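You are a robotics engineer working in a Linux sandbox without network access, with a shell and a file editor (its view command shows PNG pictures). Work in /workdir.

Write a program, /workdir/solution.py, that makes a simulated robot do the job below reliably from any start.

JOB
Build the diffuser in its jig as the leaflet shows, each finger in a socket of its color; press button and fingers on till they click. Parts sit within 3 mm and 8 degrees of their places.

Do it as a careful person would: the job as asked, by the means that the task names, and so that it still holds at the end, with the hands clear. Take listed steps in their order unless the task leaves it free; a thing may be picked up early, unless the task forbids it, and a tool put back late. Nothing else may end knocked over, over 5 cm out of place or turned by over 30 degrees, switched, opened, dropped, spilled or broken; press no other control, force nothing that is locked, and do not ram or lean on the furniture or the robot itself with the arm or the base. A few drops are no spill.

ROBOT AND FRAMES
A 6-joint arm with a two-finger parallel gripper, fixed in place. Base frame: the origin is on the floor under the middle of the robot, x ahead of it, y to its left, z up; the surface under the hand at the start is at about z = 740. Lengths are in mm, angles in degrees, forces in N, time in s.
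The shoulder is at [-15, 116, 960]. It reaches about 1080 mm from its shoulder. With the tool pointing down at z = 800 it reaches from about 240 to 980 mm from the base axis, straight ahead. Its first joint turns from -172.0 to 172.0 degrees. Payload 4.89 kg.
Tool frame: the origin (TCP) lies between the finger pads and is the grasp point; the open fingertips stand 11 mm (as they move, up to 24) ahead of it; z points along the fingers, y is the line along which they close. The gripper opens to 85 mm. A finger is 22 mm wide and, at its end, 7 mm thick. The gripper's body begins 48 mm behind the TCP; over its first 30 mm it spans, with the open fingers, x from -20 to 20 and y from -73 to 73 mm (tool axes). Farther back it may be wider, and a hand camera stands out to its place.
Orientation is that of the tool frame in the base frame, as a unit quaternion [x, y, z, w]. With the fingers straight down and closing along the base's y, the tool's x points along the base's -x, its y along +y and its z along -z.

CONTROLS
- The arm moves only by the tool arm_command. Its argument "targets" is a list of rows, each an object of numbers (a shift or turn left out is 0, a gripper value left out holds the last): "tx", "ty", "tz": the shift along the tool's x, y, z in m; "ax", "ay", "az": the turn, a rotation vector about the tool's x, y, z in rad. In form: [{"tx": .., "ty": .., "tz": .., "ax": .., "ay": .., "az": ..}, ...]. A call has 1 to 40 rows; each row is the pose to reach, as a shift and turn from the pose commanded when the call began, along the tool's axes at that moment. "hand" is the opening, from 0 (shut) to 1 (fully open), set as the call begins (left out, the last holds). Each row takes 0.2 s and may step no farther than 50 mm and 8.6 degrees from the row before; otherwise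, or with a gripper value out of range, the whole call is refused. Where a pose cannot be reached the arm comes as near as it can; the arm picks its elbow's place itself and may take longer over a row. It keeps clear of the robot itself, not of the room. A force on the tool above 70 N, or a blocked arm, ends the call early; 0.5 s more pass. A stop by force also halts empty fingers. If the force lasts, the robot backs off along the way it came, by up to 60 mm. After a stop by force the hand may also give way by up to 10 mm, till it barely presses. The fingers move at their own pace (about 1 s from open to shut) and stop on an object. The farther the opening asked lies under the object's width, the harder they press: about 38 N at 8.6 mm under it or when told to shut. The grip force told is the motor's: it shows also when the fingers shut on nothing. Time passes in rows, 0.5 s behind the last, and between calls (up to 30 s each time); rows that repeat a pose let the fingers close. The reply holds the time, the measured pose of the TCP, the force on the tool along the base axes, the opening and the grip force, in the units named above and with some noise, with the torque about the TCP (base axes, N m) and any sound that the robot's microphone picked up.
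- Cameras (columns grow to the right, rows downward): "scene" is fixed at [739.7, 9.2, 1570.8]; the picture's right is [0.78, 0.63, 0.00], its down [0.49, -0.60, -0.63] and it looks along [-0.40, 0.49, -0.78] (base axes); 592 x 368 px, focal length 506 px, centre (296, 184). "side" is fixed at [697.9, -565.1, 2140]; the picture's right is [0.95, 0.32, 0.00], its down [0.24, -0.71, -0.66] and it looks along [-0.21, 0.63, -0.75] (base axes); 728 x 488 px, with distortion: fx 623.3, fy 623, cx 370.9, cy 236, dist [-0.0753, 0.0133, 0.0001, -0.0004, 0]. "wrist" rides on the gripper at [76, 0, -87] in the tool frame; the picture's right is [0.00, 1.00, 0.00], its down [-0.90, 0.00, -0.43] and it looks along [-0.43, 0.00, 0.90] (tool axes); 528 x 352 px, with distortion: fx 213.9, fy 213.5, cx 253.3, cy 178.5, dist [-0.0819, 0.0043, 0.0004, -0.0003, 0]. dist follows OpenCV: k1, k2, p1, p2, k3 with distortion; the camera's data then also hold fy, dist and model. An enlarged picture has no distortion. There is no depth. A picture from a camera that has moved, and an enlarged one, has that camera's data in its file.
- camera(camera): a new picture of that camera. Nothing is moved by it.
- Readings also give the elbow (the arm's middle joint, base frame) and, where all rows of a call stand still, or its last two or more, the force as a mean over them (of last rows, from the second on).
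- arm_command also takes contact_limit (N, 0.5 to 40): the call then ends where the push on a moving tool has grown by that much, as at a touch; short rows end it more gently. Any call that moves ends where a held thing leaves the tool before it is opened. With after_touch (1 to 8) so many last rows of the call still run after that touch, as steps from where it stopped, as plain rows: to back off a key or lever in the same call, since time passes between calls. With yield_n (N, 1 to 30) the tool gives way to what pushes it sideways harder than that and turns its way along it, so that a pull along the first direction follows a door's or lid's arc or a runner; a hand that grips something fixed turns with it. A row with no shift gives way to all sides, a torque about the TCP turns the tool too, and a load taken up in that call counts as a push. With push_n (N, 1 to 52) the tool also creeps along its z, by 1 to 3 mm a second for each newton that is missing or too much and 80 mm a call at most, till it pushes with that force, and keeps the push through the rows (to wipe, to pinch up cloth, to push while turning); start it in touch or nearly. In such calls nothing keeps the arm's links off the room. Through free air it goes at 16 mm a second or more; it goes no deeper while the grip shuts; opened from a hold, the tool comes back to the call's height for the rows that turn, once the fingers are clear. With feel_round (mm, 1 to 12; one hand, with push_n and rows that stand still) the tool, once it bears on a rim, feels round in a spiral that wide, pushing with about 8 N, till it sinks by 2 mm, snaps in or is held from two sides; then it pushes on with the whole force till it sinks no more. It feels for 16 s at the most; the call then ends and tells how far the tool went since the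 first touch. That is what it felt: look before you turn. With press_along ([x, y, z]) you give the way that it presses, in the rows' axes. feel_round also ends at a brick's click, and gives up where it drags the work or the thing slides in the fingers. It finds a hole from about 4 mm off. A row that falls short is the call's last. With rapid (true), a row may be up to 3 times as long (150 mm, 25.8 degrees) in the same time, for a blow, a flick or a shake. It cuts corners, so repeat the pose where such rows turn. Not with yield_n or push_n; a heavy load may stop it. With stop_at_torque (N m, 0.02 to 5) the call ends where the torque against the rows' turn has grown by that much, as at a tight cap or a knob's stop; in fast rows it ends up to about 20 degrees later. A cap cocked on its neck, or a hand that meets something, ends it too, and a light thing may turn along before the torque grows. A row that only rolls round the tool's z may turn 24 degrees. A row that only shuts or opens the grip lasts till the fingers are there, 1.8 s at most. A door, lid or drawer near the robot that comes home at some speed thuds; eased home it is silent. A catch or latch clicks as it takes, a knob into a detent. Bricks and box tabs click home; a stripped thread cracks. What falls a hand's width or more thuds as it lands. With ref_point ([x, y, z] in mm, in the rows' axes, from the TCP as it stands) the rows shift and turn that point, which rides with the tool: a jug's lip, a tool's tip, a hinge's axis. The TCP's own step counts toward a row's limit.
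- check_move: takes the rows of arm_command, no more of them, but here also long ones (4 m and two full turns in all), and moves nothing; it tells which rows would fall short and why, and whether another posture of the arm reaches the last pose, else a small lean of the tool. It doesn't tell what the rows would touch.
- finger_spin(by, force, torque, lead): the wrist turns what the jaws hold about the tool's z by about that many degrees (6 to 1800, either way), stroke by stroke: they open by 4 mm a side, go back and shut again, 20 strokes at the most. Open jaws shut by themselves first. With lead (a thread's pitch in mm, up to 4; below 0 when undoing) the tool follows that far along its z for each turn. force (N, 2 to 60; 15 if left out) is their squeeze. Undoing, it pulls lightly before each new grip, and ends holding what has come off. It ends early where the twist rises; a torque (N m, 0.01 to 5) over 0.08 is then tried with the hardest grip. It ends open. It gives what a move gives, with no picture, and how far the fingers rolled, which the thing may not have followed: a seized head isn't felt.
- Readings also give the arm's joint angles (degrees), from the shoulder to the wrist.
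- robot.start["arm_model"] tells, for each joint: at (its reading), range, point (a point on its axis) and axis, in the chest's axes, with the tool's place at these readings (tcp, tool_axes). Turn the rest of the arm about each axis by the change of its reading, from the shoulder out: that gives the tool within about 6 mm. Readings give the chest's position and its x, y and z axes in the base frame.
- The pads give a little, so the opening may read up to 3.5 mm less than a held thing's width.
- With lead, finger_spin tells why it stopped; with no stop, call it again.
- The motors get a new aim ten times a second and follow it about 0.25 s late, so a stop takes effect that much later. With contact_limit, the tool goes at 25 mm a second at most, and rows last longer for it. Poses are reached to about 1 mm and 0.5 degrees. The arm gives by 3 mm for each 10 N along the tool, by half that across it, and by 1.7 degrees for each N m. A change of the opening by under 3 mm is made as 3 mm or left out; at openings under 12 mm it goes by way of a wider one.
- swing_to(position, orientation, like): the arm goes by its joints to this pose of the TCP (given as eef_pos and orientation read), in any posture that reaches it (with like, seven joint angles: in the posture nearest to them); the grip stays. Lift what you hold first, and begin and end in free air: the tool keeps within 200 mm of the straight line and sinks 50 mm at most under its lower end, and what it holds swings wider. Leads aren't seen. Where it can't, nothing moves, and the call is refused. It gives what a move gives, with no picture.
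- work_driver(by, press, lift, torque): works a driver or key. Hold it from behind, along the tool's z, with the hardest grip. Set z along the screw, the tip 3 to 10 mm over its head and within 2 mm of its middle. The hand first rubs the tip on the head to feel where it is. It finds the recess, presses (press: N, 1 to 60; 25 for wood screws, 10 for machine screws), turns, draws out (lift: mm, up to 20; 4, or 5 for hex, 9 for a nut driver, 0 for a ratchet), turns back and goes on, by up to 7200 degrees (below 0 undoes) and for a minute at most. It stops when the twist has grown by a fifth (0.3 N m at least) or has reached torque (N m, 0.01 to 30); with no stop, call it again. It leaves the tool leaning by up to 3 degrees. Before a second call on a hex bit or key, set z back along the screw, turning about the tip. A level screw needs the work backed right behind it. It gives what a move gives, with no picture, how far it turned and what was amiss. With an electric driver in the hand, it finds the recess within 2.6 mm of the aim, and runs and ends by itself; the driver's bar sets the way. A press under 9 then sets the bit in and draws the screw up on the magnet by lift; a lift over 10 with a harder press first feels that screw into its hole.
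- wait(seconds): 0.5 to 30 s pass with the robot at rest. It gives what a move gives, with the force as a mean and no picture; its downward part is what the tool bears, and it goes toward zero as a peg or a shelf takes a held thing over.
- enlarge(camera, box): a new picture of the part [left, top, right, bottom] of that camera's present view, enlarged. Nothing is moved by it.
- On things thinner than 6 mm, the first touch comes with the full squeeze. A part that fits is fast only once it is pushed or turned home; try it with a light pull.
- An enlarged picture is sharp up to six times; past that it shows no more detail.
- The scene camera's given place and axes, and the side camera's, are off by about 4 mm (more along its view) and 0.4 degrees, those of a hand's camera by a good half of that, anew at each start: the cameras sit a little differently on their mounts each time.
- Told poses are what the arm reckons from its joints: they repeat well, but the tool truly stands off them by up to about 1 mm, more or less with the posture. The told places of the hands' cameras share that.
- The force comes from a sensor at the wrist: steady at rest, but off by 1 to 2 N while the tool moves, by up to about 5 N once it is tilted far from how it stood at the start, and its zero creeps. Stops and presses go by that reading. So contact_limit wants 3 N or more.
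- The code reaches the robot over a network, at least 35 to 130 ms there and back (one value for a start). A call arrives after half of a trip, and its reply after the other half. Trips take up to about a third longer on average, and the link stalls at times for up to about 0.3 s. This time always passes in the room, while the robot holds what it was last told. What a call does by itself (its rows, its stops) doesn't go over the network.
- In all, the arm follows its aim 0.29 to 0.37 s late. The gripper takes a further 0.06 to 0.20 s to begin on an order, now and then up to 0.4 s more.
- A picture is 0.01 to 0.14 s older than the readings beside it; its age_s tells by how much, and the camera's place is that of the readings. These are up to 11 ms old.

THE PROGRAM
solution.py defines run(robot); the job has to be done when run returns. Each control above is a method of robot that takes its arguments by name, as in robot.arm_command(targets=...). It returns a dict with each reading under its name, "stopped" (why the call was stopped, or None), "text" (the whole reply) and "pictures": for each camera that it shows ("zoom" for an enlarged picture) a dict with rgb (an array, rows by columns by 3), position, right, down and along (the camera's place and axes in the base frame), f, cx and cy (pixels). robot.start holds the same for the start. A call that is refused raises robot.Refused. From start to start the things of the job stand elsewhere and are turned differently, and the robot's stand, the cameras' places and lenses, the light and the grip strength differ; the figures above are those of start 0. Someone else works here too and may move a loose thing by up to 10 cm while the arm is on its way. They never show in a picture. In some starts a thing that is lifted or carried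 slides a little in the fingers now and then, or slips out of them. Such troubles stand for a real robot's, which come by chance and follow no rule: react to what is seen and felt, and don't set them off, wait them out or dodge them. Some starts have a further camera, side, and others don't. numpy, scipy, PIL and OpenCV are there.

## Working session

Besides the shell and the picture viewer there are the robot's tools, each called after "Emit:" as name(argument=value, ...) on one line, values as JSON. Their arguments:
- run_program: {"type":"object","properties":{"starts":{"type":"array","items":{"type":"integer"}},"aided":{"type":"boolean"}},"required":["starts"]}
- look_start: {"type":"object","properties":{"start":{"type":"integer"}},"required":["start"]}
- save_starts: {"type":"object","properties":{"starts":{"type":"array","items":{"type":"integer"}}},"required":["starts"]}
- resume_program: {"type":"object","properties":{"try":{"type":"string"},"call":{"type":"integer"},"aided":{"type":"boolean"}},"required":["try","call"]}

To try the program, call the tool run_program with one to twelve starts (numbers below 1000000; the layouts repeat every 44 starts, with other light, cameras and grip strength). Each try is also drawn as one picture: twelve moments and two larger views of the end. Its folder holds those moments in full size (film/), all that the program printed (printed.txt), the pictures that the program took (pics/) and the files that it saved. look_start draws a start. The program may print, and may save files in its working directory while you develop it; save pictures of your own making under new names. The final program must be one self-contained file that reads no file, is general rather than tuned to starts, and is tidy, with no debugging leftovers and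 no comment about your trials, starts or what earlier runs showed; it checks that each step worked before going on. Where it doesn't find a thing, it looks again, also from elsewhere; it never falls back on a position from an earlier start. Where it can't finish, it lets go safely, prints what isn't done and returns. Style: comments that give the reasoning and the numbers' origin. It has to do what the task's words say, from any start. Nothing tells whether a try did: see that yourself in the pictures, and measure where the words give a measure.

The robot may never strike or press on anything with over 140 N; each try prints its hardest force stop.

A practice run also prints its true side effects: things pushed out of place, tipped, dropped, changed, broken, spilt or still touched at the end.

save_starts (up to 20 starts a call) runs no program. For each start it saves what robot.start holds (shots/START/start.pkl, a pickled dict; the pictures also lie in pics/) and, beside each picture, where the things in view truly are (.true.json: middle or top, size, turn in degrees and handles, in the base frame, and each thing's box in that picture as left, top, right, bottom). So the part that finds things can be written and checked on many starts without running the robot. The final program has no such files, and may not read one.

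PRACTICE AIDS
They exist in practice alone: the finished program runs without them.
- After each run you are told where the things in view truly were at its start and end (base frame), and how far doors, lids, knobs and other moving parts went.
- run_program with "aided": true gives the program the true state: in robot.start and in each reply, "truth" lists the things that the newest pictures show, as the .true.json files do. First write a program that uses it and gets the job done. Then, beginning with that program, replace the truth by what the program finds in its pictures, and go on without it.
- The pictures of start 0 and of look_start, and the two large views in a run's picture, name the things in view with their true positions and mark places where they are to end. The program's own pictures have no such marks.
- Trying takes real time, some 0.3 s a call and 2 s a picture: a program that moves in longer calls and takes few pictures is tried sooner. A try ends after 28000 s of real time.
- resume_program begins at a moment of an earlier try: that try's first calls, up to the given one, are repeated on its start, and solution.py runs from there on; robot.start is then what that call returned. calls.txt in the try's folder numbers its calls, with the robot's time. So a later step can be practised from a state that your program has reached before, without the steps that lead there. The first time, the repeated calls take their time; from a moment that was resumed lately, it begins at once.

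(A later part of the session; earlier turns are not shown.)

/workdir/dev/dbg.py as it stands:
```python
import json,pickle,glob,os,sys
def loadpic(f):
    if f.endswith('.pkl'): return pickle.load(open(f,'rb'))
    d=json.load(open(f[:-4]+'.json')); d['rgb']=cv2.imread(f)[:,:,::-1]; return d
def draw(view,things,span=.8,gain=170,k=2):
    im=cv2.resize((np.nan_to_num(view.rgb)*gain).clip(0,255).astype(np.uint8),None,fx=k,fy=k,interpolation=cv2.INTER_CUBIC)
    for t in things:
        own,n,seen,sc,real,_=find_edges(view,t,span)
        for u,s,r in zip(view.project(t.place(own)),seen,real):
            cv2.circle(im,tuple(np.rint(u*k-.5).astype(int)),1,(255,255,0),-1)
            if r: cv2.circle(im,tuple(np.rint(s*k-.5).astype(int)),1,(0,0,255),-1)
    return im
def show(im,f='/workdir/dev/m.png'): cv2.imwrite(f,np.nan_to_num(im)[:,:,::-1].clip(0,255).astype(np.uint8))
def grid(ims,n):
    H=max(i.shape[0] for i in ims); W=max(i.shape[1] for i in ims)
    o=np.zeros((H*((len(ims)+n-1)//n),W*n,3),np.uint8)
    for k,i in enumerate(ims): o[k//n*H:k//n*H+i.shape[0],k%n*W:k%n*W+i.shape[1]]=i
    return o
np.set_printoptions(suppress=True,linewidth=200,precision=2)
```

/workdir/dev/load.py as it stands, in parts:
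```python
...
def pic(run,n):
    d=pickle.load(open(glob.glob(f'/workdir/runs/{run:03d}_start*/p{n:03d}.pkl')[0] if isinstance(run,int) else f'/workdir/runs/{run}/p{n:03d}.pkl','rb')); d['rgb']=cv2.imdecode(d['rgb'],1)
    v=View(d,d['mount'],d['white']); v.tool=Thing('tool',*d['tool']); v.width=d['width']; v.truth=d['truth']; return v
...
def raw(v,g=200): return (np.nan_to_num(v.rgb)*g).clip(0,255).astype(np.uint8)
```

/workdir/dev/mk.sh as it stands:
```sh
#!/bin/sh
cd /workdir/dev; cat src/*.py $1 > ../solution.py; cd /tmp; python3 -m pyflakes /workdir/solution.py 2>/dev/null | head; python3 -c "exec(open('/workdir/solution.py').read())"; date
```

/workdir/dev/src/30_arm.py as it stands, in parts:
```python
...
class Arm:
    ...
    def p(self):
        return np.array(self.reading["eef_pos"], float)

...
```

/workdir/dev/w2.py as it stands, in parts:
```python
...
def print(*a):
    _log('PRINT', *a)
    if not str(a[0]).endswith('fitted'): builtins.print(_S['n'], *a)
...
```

Emit:
run_program(starts=[20,21,22,23,24,25])

```text
start 20: the program ran to its end; ended at 774 s after 458 calls; force stops 0; side effects: none; picture: runs/025_start20/film.png
truly, at the start (base frame, mm): air baffle middle [253.0, 532.0, 752.0], turned -52.0 degrees; face plate middle [419.0, 666.0, 751.0], turned -37.0 degrees; center button middle [292.0, 415.0, 749.0], turned 125.0 degrees; long finger middle [528.0, 636.0, 747.0], turned -167.0 degrees; long finger middle [414.0, 390.0, 747.0], turned -158.0 degrees; long finger middle [372.0, 467.0, 747.0], turned 40.0 degrees; short finger middle [477.0, 335.0, 747.0], turned 9.0 degrees; short finger middle [359.0, 509.0, 747.0], turned 19.0 degrees; short finger middle [649.0, 497.0, 747.0], turned 162.0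 degrees; diffuser bowl middle [491.0, 520.0, 796.0], turned -45.0 degrees; lamp lens middle [214.0, 616.0, 753.0], turned -45.0 degrees; medium roller middle [265.0, 667.0, 771.0], turned -45.0 degrees; heat dial middle [170.0, 660.0, 748.0], turned -5.0 degrees; small roller middle [221.0, 711.0, 771.0], turned -45.0 degrees; large roller middle [316.0, 718.0, 771.0], turned -45.0 degrees; red gift box lid flap middle [485.0, 187.0, 741.0], turned to -0.0 degrees (shut 90.0, open 0.0)
truly, at the end (base frame, mm): air baffle middle [491.0, 519.0, 809.0], turned -67.0 degrees; face plate middle [491.0, 519.0, 830.0], turned -44.0 degrees; center button middle [491.0, 519.0, 850.0], turned 117.0 degrees; long finger middle [480.0, 557.0, 842.0], turned -22.0 degrees; long finger middle [463.0, 490.0, 842.0], turned -33.0 degrees; long finger middle [530.0, 509.0, 842.0], turned 26.0 degrees; short finger middle [452.0, 529.0, 836.0], turned 45.0 degrees; short finger middle [519.0, 547.0, 836.0], turned 84.0 degrees; short finger middle [502.0, 480.0, 836.0], turned 69.0 degrees; diffuser bowl middle [491.0, 519.0, 796.0], turned -43.0 degrees; red gift box lid flap middle [485.0, 187.0, 741.0], turned to -0.0 degrees (shut 90.0, open 0.0); lamp lens middle [214.0, 616.0, 753.0], turned -45.0 degrees; medium roller middle [265.0, 667.0, 771.0], turned -45.0 degrees; red gift box lid middle [545.0, 126.0, 741.0], turned to -0.0 degrees (shut 90.0, open 0.0); red gift box right lid wing middle [620.0, 205.0, 741.0], turned to 0.0 degrees (shut 90.0, open 0.0); heat dial middle [170.0, 660.0, 748.0], turned -5.0 degrees
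truly, parts that move: red gift box lid flap turns from 90 (shut) to 0 (open) degrees: -0 at the start, -0 to -0 on the way, -0 at the end; red gift box right lid wing turns from 90 (shut) to 0 (open) degrees: 0 at the start, 0 to 0 on the way, 0 at the end; red gift box right back ear turns from 90 (shut) to 0 (open) degrees: 0 at the start, 0 to 0 on the way, 0 at the end; red gift box lid turns from 90 (shut) to 0 (open) degrees: -0 at the start, -0 to -0 on the way, -0 at the end; red gift box back wall turns from 90 (shut) to 0 (open) degrees: -0 at the start, -0 to -0 on the way, -0 at the end; red gift box left lid wing turns from 90 (shut) to 0 (open) degrees: 0 at the start, 0 to 0 on the way, 0 at the end
air baffle fitted
face plate fitted
centre button fitted
long finger fitted
trying again: the long finger is no longer where it was
long finger fitted
long finger fitted
short finger fitted
short finger fitted
short finger fitted

start 21: the program ran to its end; ended at 658 s after 382 calls; force stops 0; side effects: none; picture: runs/025_start21/film.png
truly, at the start (base frame, mm): air baffle middle [389.0, 843.0, 752.0], turned -60.0 degrees; face plate middle [302.0, 469.0, 751.0], turned -108.0 degrees; center button middle [487.0, 727.0, 749.0], turned 33.0 degrees; long finger middle [266.0, 729.0, 747.0], turned 57.0 degrees; long finger middle [558.0, 700.0, 747.0], turned 17.0 degrees; long finger middle [361.0, 674.0, 747.0], turned 45.0 degrees; short finger middle [641.0, 532.0, 747.0], turned 175.0 degrees; short finger middle [215.0, 629.0, 747.0], turned -75.0 degrees; short finger middle [583.0, 654.0, 747.0], turned -73.0 degrees; red gift box lid flap middle [450.0, 293.0, 741.0], turned to -0.0 degrees (shut 90.0, open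 0.0)
truly, at the end (base frame, mm): air baffle middle [456.0, 627.0, 809.0], turned -131.0 degrees; face plate middle [456.0, 626.0, 830.0], turned -165.0 degrees; center button middle [456.0, 626.0, 850.0], turned 32.0 degrees; long finger middle [445.0, 665.0, 842.0], turned 103.0 degrees; long finger middle [494.0, 616.0, 842.0], turned 5.0 degrees; long finger middle [427.0, 598.0, 842.0], turned 88.0 degrees; short finger middle [466.0, 587.0, 836.0], turned 64.0 degrees; short finger middle [417.0, 637.0, 836.0], turned 21.0 degrees; short finger middle [484.0, 654.0, 836.0], turned 86.0 degrees; diffuser bowl middle [456.0, 626.0, 796.0], turned -44.0 degrees; red gift box lid flap middle [450.0, 293.0, 741.0], turned to -0.0 degrees (shut 90.0, open 0.0); lamp lens middle [179.0, 722.0, 753.0], turned -45.0 degrees; medium roller middle [229.0, 773.0, 771.0], turned -45.0 degrees; red gift box lid middle [510.0, 232.0, 741.0], turned to -0.0 degrees (shut 90.0, open 0.0); red gift box right lid wing middle [584.0, 311.0, 741.0], turned to 0.0 degrees (shut 90.0, open 0.0); red gift box left lid wing middle [432.0, 158.0, 741.0], turned to 0.0 degrees (shut 90.0, open 0.0)
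truly, parts that move: red gift box lid flap turns from 90 (shut) to 0 (open) degrees: -0 at the start, -0 to -0 on the way, -0 at the end; red gift box right lid wing turns from 90 (shut) to 0 (open) degrees: 0 at the start, 0 to 0 on the way, 0 at the end; red gift box right back ear turns from 90 (shut) to 0 (open) degrees: 0 at the start, 0 to 0 on the way, 0 at the end; red gift box lid turns from 90 (shut) to 0 (open) degrees: -0 at the start, -0 to -0 on the way, -0 at the end; red gift box back wall turns from 90 (shut) to 0 (open) degrees: -0 at the start, -0 to -0 on the way, -0 at the end; red gift box left lid wing turns from 90 (shut) to 0 (open) degrees: 0 at the start, 0 to 0 on the way, 0 at the end
air baffle fitted
face plate fitted
centre button fitted
long finger fitted
long finger fitted
long finger fitted
short finger fitted
short finger fitted
short finger fitted

start 22: the program ran to its end; ended at 797 s after 453 calls; force stops 0; side effects: none; picture: runs/025_start22/film.png
truly, at the start (base frame, mm): air baffle middle [213.0, 500.0, 752.0], turned -118.0 degrees; face plate middle [400.0, 733.0, 751.0], turned -48.0 degrees; center button middle [348.0, 445.0, 749.0], turned 158.0 degrees; long finger middle [672.0, 403.0, 747.0], turned -57.0 degrees; long finger middle [528.0, 627.0, 747.0], turned -133.0 degrees; long finger middle [296.0, 663.0, 747.0], turned -137.0 degrees; short finger middle [324.0, 333.0, 747.0], turned 160.0 degrees; short finger middle [603.0, 556.0, 747.0], turned 35.0 degrees; short finger middle [300.0, 498.0, 747.0], turned 11.0 degrees; diffuser bowl middle [456.0, 555.0, 796.0], turned -45.0 degrees; lamp lens middle [179.0, 652.0, 753.0], turned -45.0 degrees; medium roller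 middle [229.0, 703.0, 771.0], turned -45.0 degrees
truly, at the end (base frame, mm): air baffle middle [456.0, 555.0, 809.0], turned -134.0 degrees; face plate middle [456.0, 555.0, 830.0], turned -44.0 degrees; center button middle [456.0, 555.0, 850.0], turned 159.0 degrees; long finger middle [428.0, 526.0, 842.0], turned 61.0 degrees; long finger middle [445.0, 594.0, 842.0], turned 77.0 degrees; long finger middle [494.0, 545.0, 842.0], turned 102.0 degrees; short finger middle [467.0, 517.0, 836.0], turned 64.0 degrees; short finger middle [483.0, 584.0, 836.0], turned 86.0 degrees; short finger middle [417.0, 565.0, 836.0], turned 44.0 degrees; diffuser bowl middle [456.0, 555.0, 796.0], turned -41.0 degrees; red gift box lid flap middle [450.0, 222.0, 741.0], turned to -0.0 degrees (shut 90.0, open 0.0); lamp lens middle [179.0, 652.0, 753.0], turned -45.0 degrees; medium roller middle [229.0, 703.0, 771.0], turned -45.0 degrees; red gift box lid middle [510.0, 162.0, 741.0], turned to -0.0 degrees (shut 90.0, open 0.0); red gift box right lid wing middle [584.0, 240.0, 741.0], turned to 0.0 degrees (shut 90.0, open 0.0); red gift box left lid wing middle [432.0, 87.0, 741.0], turned to 0.0 degrees (shut 90.0, open 0.0)
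truly, parts that move: red gift box right lid wing turns from 90 (shut) to 0 (open) degrees: 0 at the start, 0 to 0 on the way, 0 at the end; red gift box lid flap turns from 90 (shut) to 0 (open) degrees: -0 at the start, -0 to -0 on the way, -0 at the end; red gift box lid turns from 90 (shut) to 0 (open) degrees: -0 at the start, -0 to -0 on the way, -0 at the end; red gift box right back ear turns from 90 (shut) to 0 (open) degrees: 0 at the start, 0 to 0 on the way, 0 at the end; red gift box back wall turns from 90 (shut) to 0 (open) degrees: -0 at the start, -0 to -0 on the way, -0 at the end; red gift box left lid wing turns from 90 (shut) to 0 (open) degrees: 0 at the start, 0 to 0 on the way, 0 at the end; red gift box right side turns from 90 (shut) to 0 (open) degrees: -0 at the start, -0 to -0 on the way, -0 at the end; red gift box left back ear turns from 90 (shut) to 0 (open) degrees: 0 at the start, 0 to 0 on the way, 0 at the end
air baffle fitted
face plate fitted
centre button fitted
long finger fitted
trying again: the long finger slipped out of the hand
trying again: the long finger slipped out of the hand
trying again: the long finger slipped out of the hand
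long finger fitted
long finger fitted
short finger fitted
short finger fitted
short finger fitted

start 23: the program ran to its end; ended at 731 s after 421 calls; force stops 0; side effects: none; picture: runs/025_start23/film.png
truly, at the start (base frame, mm): air baffle middle [301.0, 592.0, 752.0], turned -141.0 degrees; face plate middle [367.0, 820.0, 751.0], turned -54.0 degrees; center button middle [486.0, 848.0, 749.0], turned -81.0 degrees; long finger middle [272.0, 664.0, 747.0], turned 63.0 degrees; long finger middle [639.0, 712.0, 747.0], turned -45.0 degrees; long finger middle [381.0, 562.0, 747.0], turned -1.0 degrees; short finger middle [312.0, 486.0, 747.0], turned -97.0 degrees; short finger middle [466.0, 584.0, 747.0], turned 178.0 degrees; short finger middle [318.0, 659.0, 747.0], turned 45.0 degrees; red gift box lid flap middle [450.0, 363.0, 741.0], turned to -0.0 degrees (shut 90.0, open 0.0); red gift box left lid wing middle [432.0, 229.0, 741.0], turned to 0.0 degrees (shut 90.0, open 0.0); red gift box lid middle [510.0, 303.0, 741.0], turned to -0.0 degrees (shut 90.0, open 0.0); red gift box left back ear middle [491.0, 153.0, 741.0], turned to 0.0 degrees (shut 90.0, open 0.0); red gift box right lid wing middle [584.0, 382.0, 741.0], turned to 0.0 degrees (shut 90.0, open 0.0); red gift box back wall middle [574.0, 239.0, 741.0], turned to -0.0 degrees (shut 90.0, open 0.0)
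truly, at the end (base frame, mm): air baffle middle [456.0, 696.0, 809.0], turned -148.0 degrees; face plate middle [457.0, 695.0, 830.0], turned -44.0 degrees; center button middle [456.0, 696.0, 850.0], turned -68.0 degrees; long finger middle [446.0, 734.0, 842.0], turned 127.0 degrees; long finger middle [495.0, 686.0, 842.0], turned 28.0 degrees; long finger middle [429.0, 667.0, 842.0], turned 174.0 degrees; short finger middle [467.0, 657.0, 836.0], turned 135.0 degrees; short finger middle [418.0, 705.0, 836.0], turned 159.0 degrees; short finger middle [484.0, 724.0, 836.0], turned 91.0 degrees; diffuser bowl middle [456.0, 696.0, 796.0], turned -45.0 degrees; red gift box lid flap middle [450.0, 363.0, 741.0], turned to -0.0 degrees (shut 90.0, open 0.0); lamp lens middle [179.0, 793.0, 753.0], turned -45.0 degrees; medium roller middle [229.0, 844.0, 771.0], turned -45.0 degrees; red gift box lid middle [510.0, 303.0, 741.0], turned to -0.0 degrees (shut 90.0, open 0.0); red gift box right lid wing middle [584.0, 382.0, 741.0], turned to 0.0 degrees (shut 90.0, open 0.0); red gift box left lid wing middle [432.0, 229.0, 741.0], turned to 0.0 degrees (shut 90.0, open 0.0)
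truly, parts that move: red gift box lid flap turns from 90 (shut) to 0 (open) degrees: -0 at the start, -0 to -0 on the way, -0 at the end; red gift box left lid wing turns from 90 (shut) to 0 (open) degrees: 0 at the start, 0 to 0 on the way, 0 at the end; red gift box lid turns from 90 (shut) to 0 (open) degrees: -0 at the start, -0 to -0 on the way, -0 at the end; red gift box left back ear turns from 90 (shut) to 0 (open) degrees: 0 at the start, 0 to 0 on the way, 0 at the end; red gift box right lid wing turns from 90 (shut) to 0 (open) degrees: 0 at the start, 0 to 0 on the way, 0 at the end; red gift box back wall turns from 90 (shut) to 0 (open) degrees: -0 at the start, -0 to -0 on the way, -0 at the end; red gift box right back ear turns from 90 (shut) to 0 (open) degrees: 0 at the start, 0 to 0 on the way, 0 at the end
air baffle fitted
face plate fitted
centre button fitted
long finger fitted
long finger fitted
long finger fitted
short finger fitted
short finger fitted
short finger fitted

start 24: the program ran to its end; ended at 554 s after 359 calls; force stops 0; side effects: none; picture: runs/025_start24/film.png
truly, at the start (base frame, mm): air baffle middle [94.0, 578.0, 752.0], turned 147.0 degrees; face plate middle [281.0, 727.0, 751.0], turned -136.0 degrees; center button middle [249.0, 555.0, 749.0], turned -172.0 degrees; long finger middle [539.0, 463.0, 747.0], turned -161.0 degrees; long finger middle [150.0, 473.0, 747.0], turned -178.0 degrees; long finger middle [181.0, 591.0, 747.0], turned 178.0 degrees; short finger middle [189.0, 513.0, 747.0], turned 129.0 degrees; short finger middle [331.0, 395.0, 747.0], turned 101.0 degrees; short finger middle [517.0, 420.0, 747.0], turned 95.0 degrees; red gift box right back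 ear middle [554.0, 216.0, 741.0], turned to 0.0 degrees (shut 90.0, open 0.0); red gift box back wall middle [468.0, 133.0, 741.0], turned to -0.0 degrees (shut 90.0, open 0.0); red gift box right lid wing middle [478.0, 276.0, 741.0], turned to 0.0 degrees (shut 90.0, open 0.0); folding brush middle [589.0, 306.0, 750.0], turned -42.0 degrees; red gift box right side middle [620.0, 151.0, 741.0], turned to -0.0 degrees (shut 90.0, open 0.0); red gift box lid middle [404.0, 197.0, 741.0], turned to -0.0 degrees (shut 90.0, open 0.0); red gift box middle [535.0, 66.0, 741.0], turned 45.0 degrees
truly, at the end (base frame, mm): air baffle middle [350.0, 590.0, 809.0], turned 125.0 degrees; face plate middle [350.0, 591.0, 830.0], turned -165.0 degrees; center button middle [350.0, 590.0, 850.0], turned -164.0 degrees; long finger middle [322.0, 562.0, 842.0], turned -54.0 degrees; long finger middle [389.0, 580.0, 842.0], turned -66.0 degrees; long finger middle [340.0, 629.0, 842.0], turned 49.0 degrees; short finger middle [378.0, 619.0, 836.0], turned -45.0 degrees; short finger middle [311.0, 601.0, 836.0], turned -48.0 degrees; short finger middle [361.0, 552.0, 836.0], turned -20.0 degrees; diffuser bowl middle [350.0, 590.0, 796.0], turned -44.0 degrees; red gift box lid flap middle [344.0, 257.0, 741.0], turned to -0.0 degrees (shut 90.0, open 0.0); lamp lens middle [72.0, 687.0, 753.0], turned -45.0 degrees; medium roller middle [123.0, 738.0, 771.0], turned -45.0 degrees; red gift box lid middle [404.0, 197.0, 741.0], turned to -0.0 degrees (shut 90.0, open 0.0); red gift box right lid wing middle [478.0, 276.0, 741.0], turned to 0.0 degrees (shut 90.0, open 0.0); heat dial middle [29.0, 731.0, 748.0], turned -5.0 degrees
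truly, parts that move: red gift box right back ear turns from 90 (shut) to 0 (open) degrees: 0 at the start, 0 to 0 on the way, 0 at the end; red gift box back wall turns from 90 (shut) to 0 (open) degrees: -0 at the start, -0 to -0 on the way, -0 at the end; red gift box right lid wing turns from 90 (shut) to 0 (open) degrees: 0 at the start, 0 to 0 on the way, 0 at the end; red gift box right side turns from 90 (shut) to 0 (open) degrees: -0 at the start, -0 to -0 on the way, -0 at the end; red gift box lid turns from 90 (shut) to 0 (open) degrees: -0 at the start, -0 to -0 on the way, -0 at the end; red gift box lid flap turns from 90 (shut) to 0 (open) degrees: -0 at the start, -0 to -0 on the way, -0 at the end; red gift box left lid wing turns from 90 (shut) to 0 (open) degrees: 0 at the start, 0 to 0 on the way, 0 at the end
air baffle fitted
face plate fitted
centre button fitted
long finger fitted
long finger fitted
long finger fitted
short finger fitted
short finger fitted
short finger fitted

start 25: the program ran to its end; ended at 472 s after 254 calls; force stops 0; side effects: none; picture: runs/025_start25/film.png
truly, at the start (base frame, mm): air baffle middle [324.0, 600.0, 752.0], turned 118.0 degrees; face plate middle [350.0, 744.0, 751.0], turned -56.0 degrees; center button middle [413.0, 540.0, 749.0], turned 56.0 degrees; long finger middle [203.0, 614.0, 747.0], turned -124.0 degrees; long finger middle [320.0, 486.0, 747.0], turned -65.0 degrees; long finger middle [565.0, 439.0, 747.0], turned 77.0 degrees; short finger middle [387.0, 362.0, 747.0], turned 47.0 degrees; short finger middle [259.0, 475.0, 747.0], turned 139.0 degrees; short finger middle [537.0, 418.0, 747.0], turned 26.0 degrees; red gift box lid flap middle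 [450.0, 293.0, 741.0], turned to -0.0 degrees (shut 90.0, open 0.0); red gift box lid middle [510.0, 232.0, 741.0], turned to -0.0 degrees (shut 90.0, open 0.0); red gift box left lid wing middle [432.0, 158.0, 741.0], turned to 0.0 degrees (shut 90.0, open 0.0); red gift box right lid wing middle [584.0, 311.0, 741.0], turned to 0.0 degrees (shut 90.0, open 0.0); red gift box back wall middle [574.0, 169.0, 741.0], turned to -0.0 degrees (shut 90.0, open 0.0); red gift box left back ear middle [491.0, 82.0, 741.0], turned to 0.0 degrees (shut 90.0, open 0.0); red gift box right back ear middle [661.0, 252.0, 741.0], turned to 0.0 degrees (shut 90.0, open 0.0)
truly, at the end (base frame, mm): air baffle middle [456.0, 626.0, 809.0], turned 116.0 degrees; face plate middle [455.0, 626.0, 830.0], turned -44.0 degrees; center button middle [455.0, 626.0, 850.0], turned 58.0 degrees; long finger middle [428.0, 597.0, 842.0], turned 158.0 degrees; long finger middle [494.0, 616.0, 842.0], turned -14.0 degrees; long finger middle [585.0, 447.0, 747.0], turned -19.0 degrees; short finger middle [387.0, 362.0, 747.0], turned 47.0 degrees; short finger middle [259.0, 475.0, 747.0], turned 139.0 degrees; short finger middle [537.0, 418.0, 747.0], turned 26.0 degrees; diffuser bowl middle [455.0, 626.0, 796.0], turned -43.0 degrees; red gift box lid flap middle [450.0, 293.0, 741.0], turned to -0.0 degrees (shut 90.0, open 0.0); lamp lens middle [179.0, 722.0, 753.0], turned -45.0 degrees; medium roller middle [229.0, 773.0, 771.0], turned -45.0 degrees; red gift box lid middle [510.0, 232.0, 741.0], turned to -0.0 degrees (shut 90.0, open 0.0); red gift box right lid wing middle [584.0, 311.0, 741.0], turned to 0.0 degrees (shut 90.0, open 0.0); red gift box left lid wing middle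 [432.0, 158.0, 741.0], turned to 0.0 degrees (shut 90.0, open 0.0)
truly, parts that move: red gift box lid flap turns from 90 (shut) to 0 (open) degrees: -0 at the start, -0 to -0 on the way, -0 at the end; red gift box lid turns from 90 (shut) to 0 (open) degrees: -0 at the start, -0 to -0 on the way, -0 at the end; red gift box left lid wing turns from 90 (shut) to 0 (open) degrees: 0 at the start, 0 to 0 on the way, 0 at the end; red gift box right lid wing turns from 90 (shut) to 0 (open) degrees: 0 at the start, 0 to 0 on the way, 0 at the end; red gift box back wall turns from 90 (shut) to 0 (open) degrees: -0 at the start, -0 to -0 on the way, -0 at the end; red gift box left back ear turns from 90 (shut) to 0 (open) degrees: 0 at the start, 0 to 0 on the way, 0 at the end; red gift box right back ear turns from 90 (shut) to 0 (open) degrees: 0 at the start, 0 to 0 on the way, 0 at the end
air baffle fitted
face plate fitted
centre button fitted
long finger fitted
long finger fitted
trying again: the hand touched something on its way to the long finger
trying again: the fingers did not close on the long finger
trying again: the hand touched something on its way to the long finger
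trying again: the hand touched something on its way to the long finger
trying again: the hand touched something on its way to the long finger
trying again: the hand touched something on its way to the long finger
trying again: the hand touched something on its way to the long finger
trying again: there is no room to take the long finger
trying again: the hand touched something on its way to the long finger
trying again: the long finger slipped out of the hand
Stopped: a step failed ten times. Not fitted: long finger, short finger, short finger, short finger.
```

View /workdir/runs/025_start25/film.png

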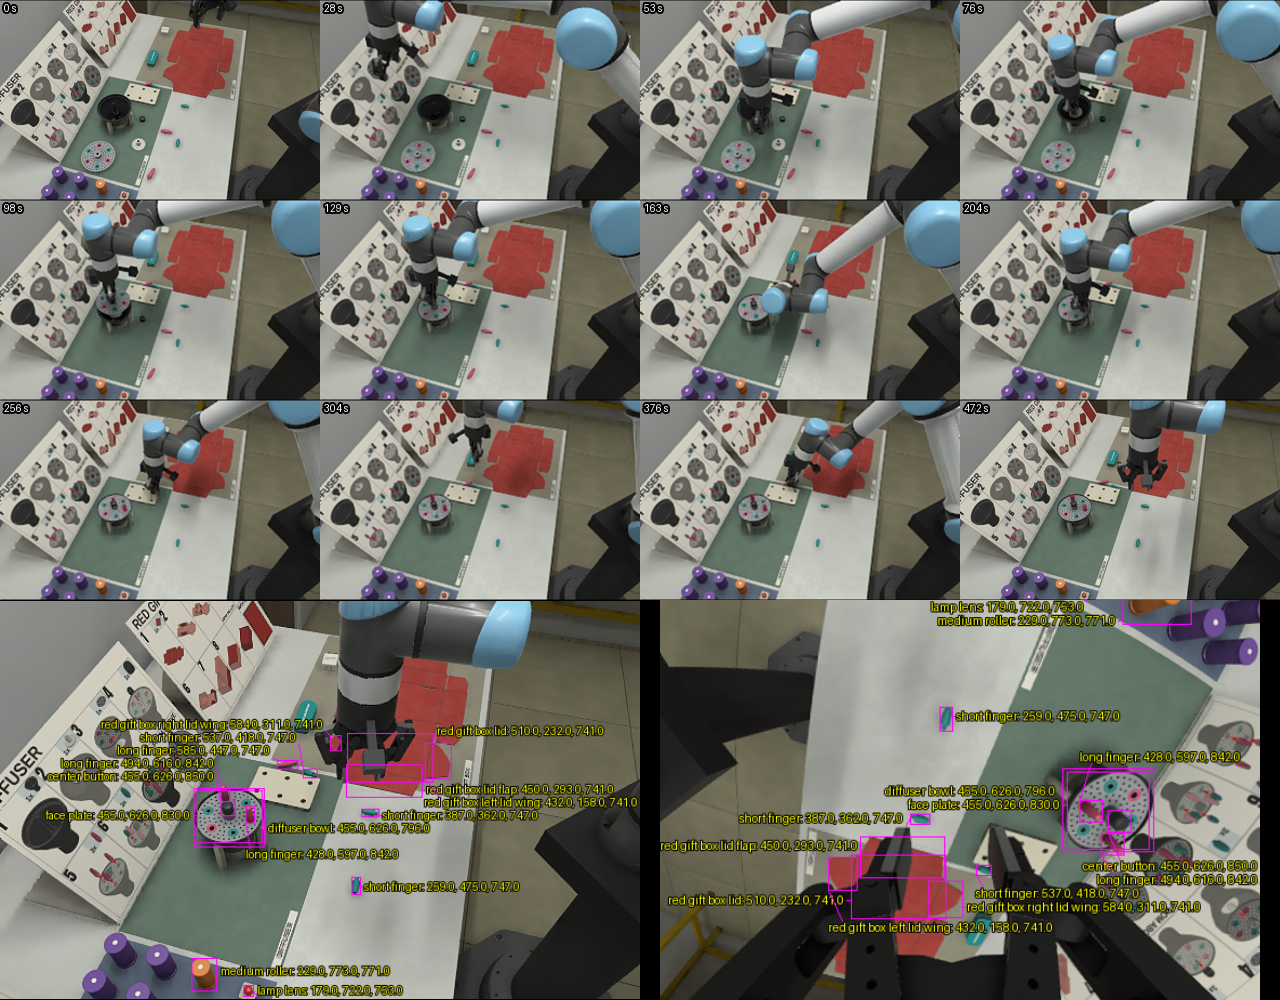

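```bash
cd /workdir/dev; ./mk.sh wrap.py; ls /workdir/runs/025_start25/pics | tail -42 | grep png | tr '\n' ' '
```

```text
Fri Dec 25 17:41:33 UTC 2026
234_zoom.png 238_zoom.png 239_zoom.png 242_zoom.png 246_zoom.png 247_zoom.png 250_zoom.png 255_zoom.png 256_zoom.png 259_zoom.png 264_zoom.png 265_zoom.png 268_zoom.png 272_zoom.png 273_zoom.png 276_zoom.png 277_zoom.png 281_zoom.png 285_zoom.png 287_zoom.png 289_zoom.png 
```

Emit:
run_program(starts=[25], aided=true)

```text
start 25: the program ran to its end; ended at 425 s after 223 calls; force stops 0; side effects: none; picture: runs/026_start25/film.png
truly, at the start (base frame, mm): air baffle middle [324.0, 600.0, 752.0], turned 118.0 degrees; face plate middle [350.0, 744.0, 751.0], turned -56.0 degrees; center button middle [413.0, 540.0, 749.0], turned 56.0 degrees; long finger middle [203.0, 614.0, 747.0], turned -124.0 degrees; long finger middle [320.0, 486.0, 747.0], turned -65.0 degrees; long finger middle [565.0, 439.0, 747.0], turned 77.0 degrees; short finger middle [387.0, 362.0, 747.0], turned 47.0 degrees; short finger middle [259.0, 475.0, 747.0], turned 139.0 degrees; short finger middle [537.0, 418.0, 747.0], turned 26.0 degrees; red gift box lid flap middle [450.0, 293.0, 741.0], turned to -0.0 degrees (shut 90.0, open 0.0); red gift box lid middle [510.0, 232.0, 741.0], turned to -0.0 degrees (shut 90.0, open 0.0); red gift box left lid wing middle [432.0, 158.0, 741.0], turned to 0.0 degrees (shut 90.0, open 0.0); red gift box right lid wing middle [584.0, 311.0, 741.0], turned to 0.0 degrees (shut 90.0, open 0.0); red gift box back wall middle [574.0, 169.0, 741.0], turned to -0.0 degrees (shut 90.0, open 0.0); red gift box left back ear middle [491.0, 82.0, 741.0], turned to 0.0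 degrees (shut 90.0, open 0.0); red gift box right back ear middle [661.0, 252.0, 741.0], turned to 0.0 degrees (shut 90.0, open 0.0)
truly, at the end (base frame, mm): air baffle middle [456.0, 626.0, 809.0], turned 110.0 degrees; face plate middle [455.0, 626.0, 830.0], turned -46.0 degrees; center button middle [455.0, 626.0, 850.0], turned 56.0 degrees; long finger middle [426.0, 598.0, 842.0], turned 155.0 degrees; long finger middle [494.0, 615.0, 842.0], turned -12.0 degrees; long finger middle [568.0, 449.0, 747.0], turned 140.0 degrees; short finger middle [387.0, 362.0, 747.0], turned 47.0 degrees; short finger middle [259.0, 475.0, 747.0], turned 139.0 degrees; short finger middle [537.0, 418.0, 747.0], turned 26.0 degrees; diffuser bowl middle [455.0, 626.0, 796.0], turned -46.0 degrees; red gift box lid flap middle [450.0, 293.0, 741.0], turned to -0.0 degrees (shut 90.0, open 0.0); lamp lens middle [179.0, 722.0, 753.0], turned -45.0 degrees; medium roller middle [229.0, 773.0, 771.0], turned -45.0 degrees; red gift box lid middle [510.0, 232.0, 741.0], turned to -0.0 degrees (shut 90.0, open 0.0); red gift box right lid wing middle [584.0, 311.0, 741.0], turned to 0.0 degrees (shut 90.0, open 0.0); red gift box left lid wing middle [432.0, 158.0, 741.0], turned to 0.0 degrees (shut 90.0, open 0.0)
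truly, parts that move: red gift box lid flap turns from 90 (shut) to 0 (open) degrees: -0 at the start, -0 to -0 on the way, -0 at the end; red gift box lid turns from 90 (shut) to 0 (open) degrees: -0 at the start, -0 to -0 on the way, -0 at the end; red gift box left lid wing turns from 90 (shut) to 0 (open) degrees: 0 at the start, 0 to 0 on the way, 0 at the end; red gift box right lid wing turns from 90 (shut) to 0 (open) degrees: 0 at the start, 0 to 0 on the way, 0 at the end; red gift box back wall turns from 90 (shut) to 0 (open) degrees: -0 at the start, -0 to -0 on the way, -0 at the end; red gift box left back ear turns from 90 (shut) to 0 (open) degrees: 0 at the start, 0 to 0 on the way, 0 at the end; red gift box right back ear turns from 90 (shut) to 0 (open) degrees: 0 at the start, 0 to 0 on the way, 0 at the end
59 trying again: the face plate slipped out of the hand
186 trying again: the hand touched something on its way to the long finger
198 trying again: the fingers did not close on the long finger
201 trying again: there is no room to take the long finger
204 trying again: there is no room to take the long finger
207 trying again: there is no room to take the long finger
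210 trying again: there is no room to take the long finger
213 trying again: there is no room to take the long finger
216 trying again: there is no room to take the long finger
219 trying again: there is no room to take the long finger
222 trying again: there is no room to take the long finger
222 Stopped: a step failed ten times. Not fitted: long finger, short finger, short finger, short finger.
```

```bash
cd /workdir/dev; ./lg 026_start25 176 205 190 | grep -v "mouth\|<bowl\|<plate" | awk '!/track/ || /m0.[789]|m1.0/' | head -60; python3 - <<'E'
exec(open('load.py').read())
import os
ns=sorted(int(f[-7:-4]) for f in glob.glob('/workdir/runs/026_start25/p[0-9]*.pkl')); ns=[n for n in ns if 179<=n<=201]; print(ns)
show(grid([cv2.resize(raw(pic(26,n)),None,fx=.75,fy=.75) for n in ns[:9]],3))
E
```

```text
[178 286.7] loose [('teal', 138, -235), ('teal', -33, -246), ('pink', 210, -55), ('teal', 205, -90)]
[178 286.7] PRINT long finger fitted
[178 286.7] fit_finger pink
[180 291.9] loose [('teal', 138, -235), ('teal', -33, -246), ('pink', 209, -55), ('teal', 205, -91)]
[181 291.9] track <pink [562.37 426.39 747.87] ax[ 0.22 0.97 -0.09] x-100 m0.98> d [ 0. -0. -0.3] dax [ 0. -0.04] true-own [-0.4 -0.8 0.3] tilt 95 yaw 77.0
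[181 291.9] grip G(P([562.87 428.61 764.32] 77 52.0) open 19 shift way [ 0. 0. 28.])
[181 291.9] pick <pink [562.37 426.39 747.87] ax[ 0.22 0.97 -0.09] x-100 m0.98>
[182 291.9] . {'hand': np.float64(0.22)} [602.6, 428.9, 900.0] F [-1.1, -0.6, -0.4] w 20.7 0.1 []
[184 301.8] track <pink [561.93 426.25 747.88] ax[ 0.22 0.97 -0.09] x-100 m0.94> d [ 0. 0.4 -0.2] dax [ 0. -0.] true-own [ 0.1 -0.7 0.3] tilt 95 yaw 77.0
[185 301.8] . {'contact_limit': 5.0} [562.9, 428.3, 768.5] F [-0.4, -2.9, 2.0] w 20.4 0.1 ['stopped in row 6']
[186 305.4] PRINT trying again: the hand touched something on its way to the long finger
[186 305.4] fit_finger pink
[188 311.8] loose [('teal', 138, -235), ('teal', -33, -246), ('pink', 209, -56), ('teal', 204, -91)]
[189 311.8] track <pink [562.08 426.67 747.77] ax[ 0.22 0.97 -0.09] x-100 m0.98> d [0. 0.4 0.8] dax [ 0. -0.05] true-own [-0.1 -1.1 0.4] tilt 95 yaw 77.0
[189 311.8] grip G(P([572.85 437.32 766.09] 340 -42.0) open 50 shift way [ 0. 0. 28.])
[189 311.8] pick <pink [562.08 426.67 747.77] ax[ 0.22 0.97 -0.09] x-100 m0.98>
[190 311.8] . {'hand': np.float64(0.59)} [556.8, 401.6, 900.2] F [0.1, -0.4, -0.5] w 49.6 0.0 []
[192 327.9] track <pink [561.74 426.78 747.79] ax[ 0.21 0.97 -0.09] x-100 m0.98> d [-0. 0.4 0. ] dax [-0. 0.01] true-own [ 0.3 -1.2 0.4] tilt 95 yaw 77.0
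[193 327.9] . {'contact_limit': 5.0} [573.7, 437.1, 768.8] F [3.5, -0.5, 2.4] w 49.6 0.1 ['stopped in row 6']
[196 332.3] . {'hand': 0.0} [575.9, 434.6, 772.9] F [10.4, -7.4, 10.0] w 29.2 20.0 []
[197 334.2] . {'hand': np.float64(0.59)} [577.5, 433.4, 775.0] F [3.3, 0.4, 2.1] w 49.6 0.0 []
[198 338.2] PRINT trying again: the fingers did not close on the long finger
[198 338.2] fit_finger pink
[200 344.2] loose [('teal', 138, -235), ('teal', -33, -246), ('pink', 204, -46), ('teal', 203, -91)]
[201 344.2] track <pink [560.95 438.58 747.82] ax[ 0.53 0.84 -0.09] x-120 m0.98> d [-0. 0.4 0.4] dax [-0. -0.04] true-own [-0.2 -1.2 0.4] tilt 95 yaw 140.0
[201 344.2] grip None
[201 344.2] pick <pink [560.95 438.58 747.82] ax[ 0.53 0.84 -0.09] x-120 m0.98>
[201 344.2] PRINT trying again: there is no room to take the long finger
[201 344.2] fit_finger pink
[203 354.9] loose [('teal', 138, -235), ('teal', -33, -246), ('pink', 204, -46), ('teal', 204, -90)]
[204 354.9] track <pink [561.06 438.54 747.83] ax[ 0.53 0.84 -0.09] x-120 m0.98> d [-0. 0.3 0.2] dax [ 0. -0.04] true-own [-0.4 -1.2 0.4] tilt 95 yaw 140.0
[204 354.9] grip None
[204 354.9] pick <pink [561.06 438.54 747.83] ax[ 0.53 0.84 -0.09] x-120 m0.98>
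[204 354.9] PRINT trying again: there is no room to take the long finger
[204 354.9] fit_finger pink
[180, 181, 184, 188, 189, 192, 200, 201]
```

View /workdir/dev/m.png

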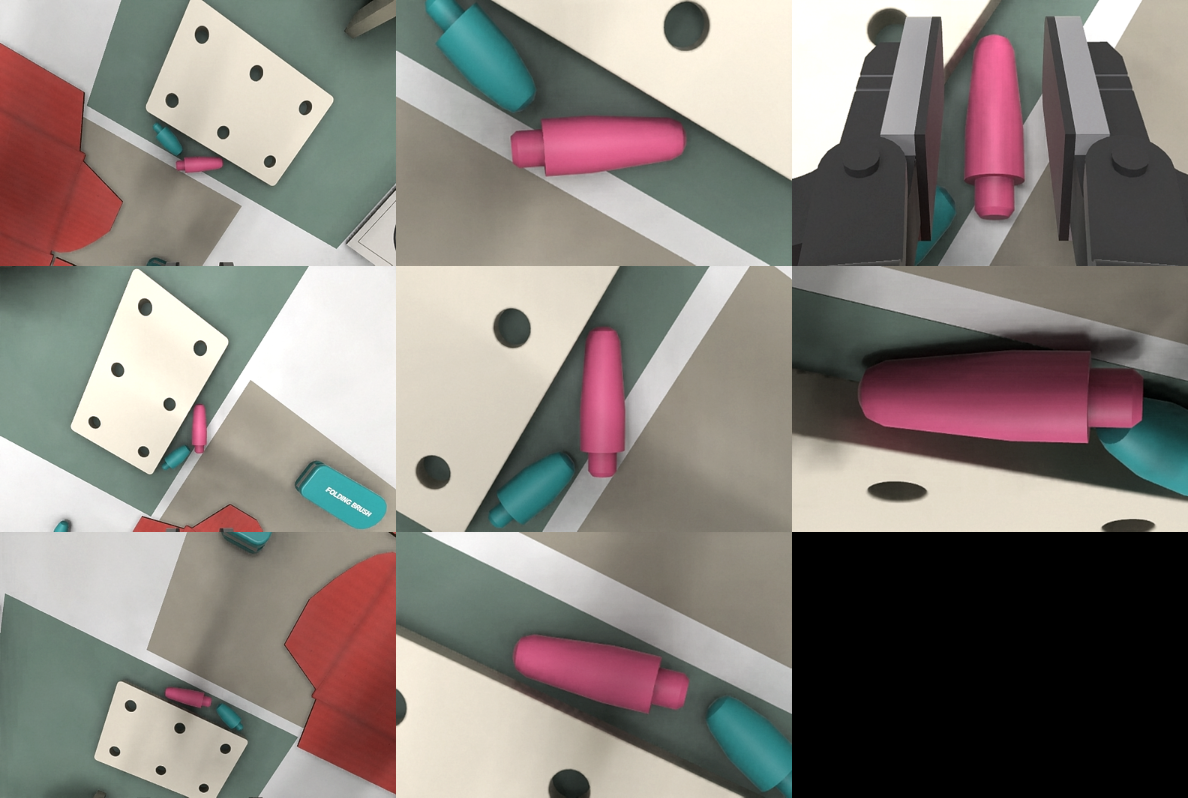

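```bash
cd /workdir/dev; ls; wc -l src/*; cat src/10_head.py
```

```text
al.pkl
base.py
dbg.py
drop.py
drops.py
e1.py
e2.py
e3.py
ed.py
fix7.npy
g1.py
g2.py
g3.py
lg
load.py
m.png
m1.png
m2.png
mk.sh
mont.py
res.py
src
src_v1
stats.py
t.py
t1.py
t10.py
t11.py
t12.py
t13.py
t14.py
t15.py
t16.py
t17.py
t18.py
t19.py
t2.py
t20.py
t21.py
t22.py
t23.py
t3.py
t4.py
t5.py
t6.py
t7.py
t8.py
t9.py
tile.py
vis.py
w2.py
w3.py
wrap.py
x1.py
  102 src/10_head.py
  329 src/20_vision.py
  144 src/25_spotting.py
  214 src/30_arm.py
  237 src/40_bench.py
  245 src/50_planner.py
   85 src/60_eyes.py
  276 src/70_worker.py
  272 src/80_job.py
 1904 total
"""Builds the hair-dryer diffuser in its jig.

The leaflet's order is: bowl (it stands in the jig), air baffle over the post,
face plate, centre button, three long pink fingers, three short teal fingers.

The hand's camera does the measuring; it is first calibrated on the six holes
of the finger rack. Fingers lie on the bench but go in upright, so each one is
taken with a leaning hand, swung upright, stood in the rack, and taken again
from above for a straight push into its socket.

Lengths are in mm, angles in degrees, forces in N. Sizes of parts and of the
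station were measured in calibrated close-ups; sizes of the hand come from its
description and from photographs of it.
"""
import contextlib
import copy
import itertools
from dataclasses import dataclass, replace
from functools import cached_property, lru_cache, partial

import cv2
import numpy as np
from scipy import ndimage
from scipy.optimize import least_squares
from scipy.spatial.transform import Rotation

UP = np.array([0.0, 0.0, 1.0])
NOMINAL_TABLE = 740.0       # from the task; refined by the calibration

# Heights are over the bench top.
RACK_TOP, RACK_HALF, RACK_HOLE = 12.0, np.array([41.0, 66.0]), 5.3
RACK_HOLES = np.array([(x, y, RACK_TOP) for y in (-50, 0, 50) for x in (25, -25)])
RIM_TOP, RIM_RADIUS, RIM_INSIDE, POST_TOP = 92.0, 61.4, 58.6, 112.0
PLATE_FACE, PLATE_RADIUS, SOCKET_CIRCLE, SOCKET_RING = 8.0, 58.5, 40.0, 9.4
PEG, FINGER_RADIUS = 8.0, 7.0
# Height of each part's underside when it is home.
SEAT = {"baffle": 56.5, "plate": 79.0, "button": 101.5}
FACE_HOME = SEAT["plate"] + PLATE_FACE

# Outlines as (height, radius). A finger's heights count from its shoulder.
FINGER_PEG = {"pink": [(-8, 3.1), (-6.5, 4.4), (0, 4.4)],
              "teal": [(-8, 2.1), (-6.5, 3.4), (0, 3.4)]}
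FINGER_BODY = {"pink": [(0, 6.9), (12, 6.9), (24, 5.9), (34, 4.7), (35.6, 3.1)],
               "teal": [(0, 6.9), (11.5, 6.9), (18, 5.7), (23.7, 4.1), (24.7, 2.6)]}
BUTTON_BODY = [(0, 10.8), (13.5, 11), (16.3, 9), (17.4, 0.5)]
# The long finger rests on its taper, tip down; the short one lies level.
FINGER_DIP = {"pink": 5.0, "teal": 0.0}
FINGER_TOP = {colour: body[-1][0] for colour, body in FINGER_BODY.items()}
FINGERS = ("pink", "teal")
ORDER = ("baffle", "plate", "button") + FINGERS
# Height of the middle of each part, peg included.
MIDDLE = {"baffle": 12.5, "plate": 11.0, "button": 8.7, **{c: (FINGER_TOP[c] - PEG) / 2 for c in FINGERS}}
# What the pads close on in an upright part: its width, how low they may go (3 to 4 mm
# over the flange or floor), and the height of its middle.
HUB = {"baffle": (16, 7.0, 14.0), "plate": (24, 11.0, 16.0), "button": (22, 3.5, 9.0),
       "pink": (14, 3.0, 8.0), "teal": (14, 3.0, 8.0)}
# Things as obstacles: tubes about their axis, as (bottom, top, inner radius, outer radius).
# The bowl is a cone on a collar, so it overhangs the bench.
SOLIDS = {"bowl": [(0, 45, 0, 41), (45, 55, 0, 49), (55, 65, 0, 56), (65, SEAT["plate"], 0, RIM_RADIUS),
                   (65, RIM_TOP, RIM_INSIDE, RIM_RADIUS), (0, POST_TOP, 0, 4)],
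          "baffle": [(0, 3, 0, 24), (3, 25, 0, 8)],
          "plate": [(0, PLATE_FACE, 0, PLATE_RADIUS), (PLATE_FACE, 22, 0, 12)],
          "button": [(0, 17.4, 0, 11)],
          **{c: [(-PEG, 0, 0, FINGER_PEG[c][-1][1]), (0, FINGER_TOP[c], 0, FINGER_RADIUS)] for c in FINGERS}}
NAMES = {"baffle": "air baffle", "plate": "face plate", "button": "centre button",
         "pink": "long finger", "teal": "short finger"}


class Setback(Exception):
    """A step did not work out; it may be tried again."""


class GiveUp(Exception):
    """The job cannot be finished."""


def heading(angle):
    return np.array([np.cos(np.radians(angle)), np.sin(np.radians(angle)), 0.0])


def bearing(vector):
    return float(np.degrees(np.arctan2(vector[1], vector[0])))


def wrap(angle, period=360.0):
    return (angle + period / 2) % period - period / 2


def norm(vectors):
    return np.linalg.norm(vectors, axis=-1)


def angle_between(a, b):
    return float(np.degrees(np.arctan2(norm(np.cross(a, b)), a @ b)))


def turn(degrees):
    return Rotation.from_rotvec(np.radians(degrees)).as_matrix()


def level(point, z):
    return np.array([point[0], point[1], z], float)
```

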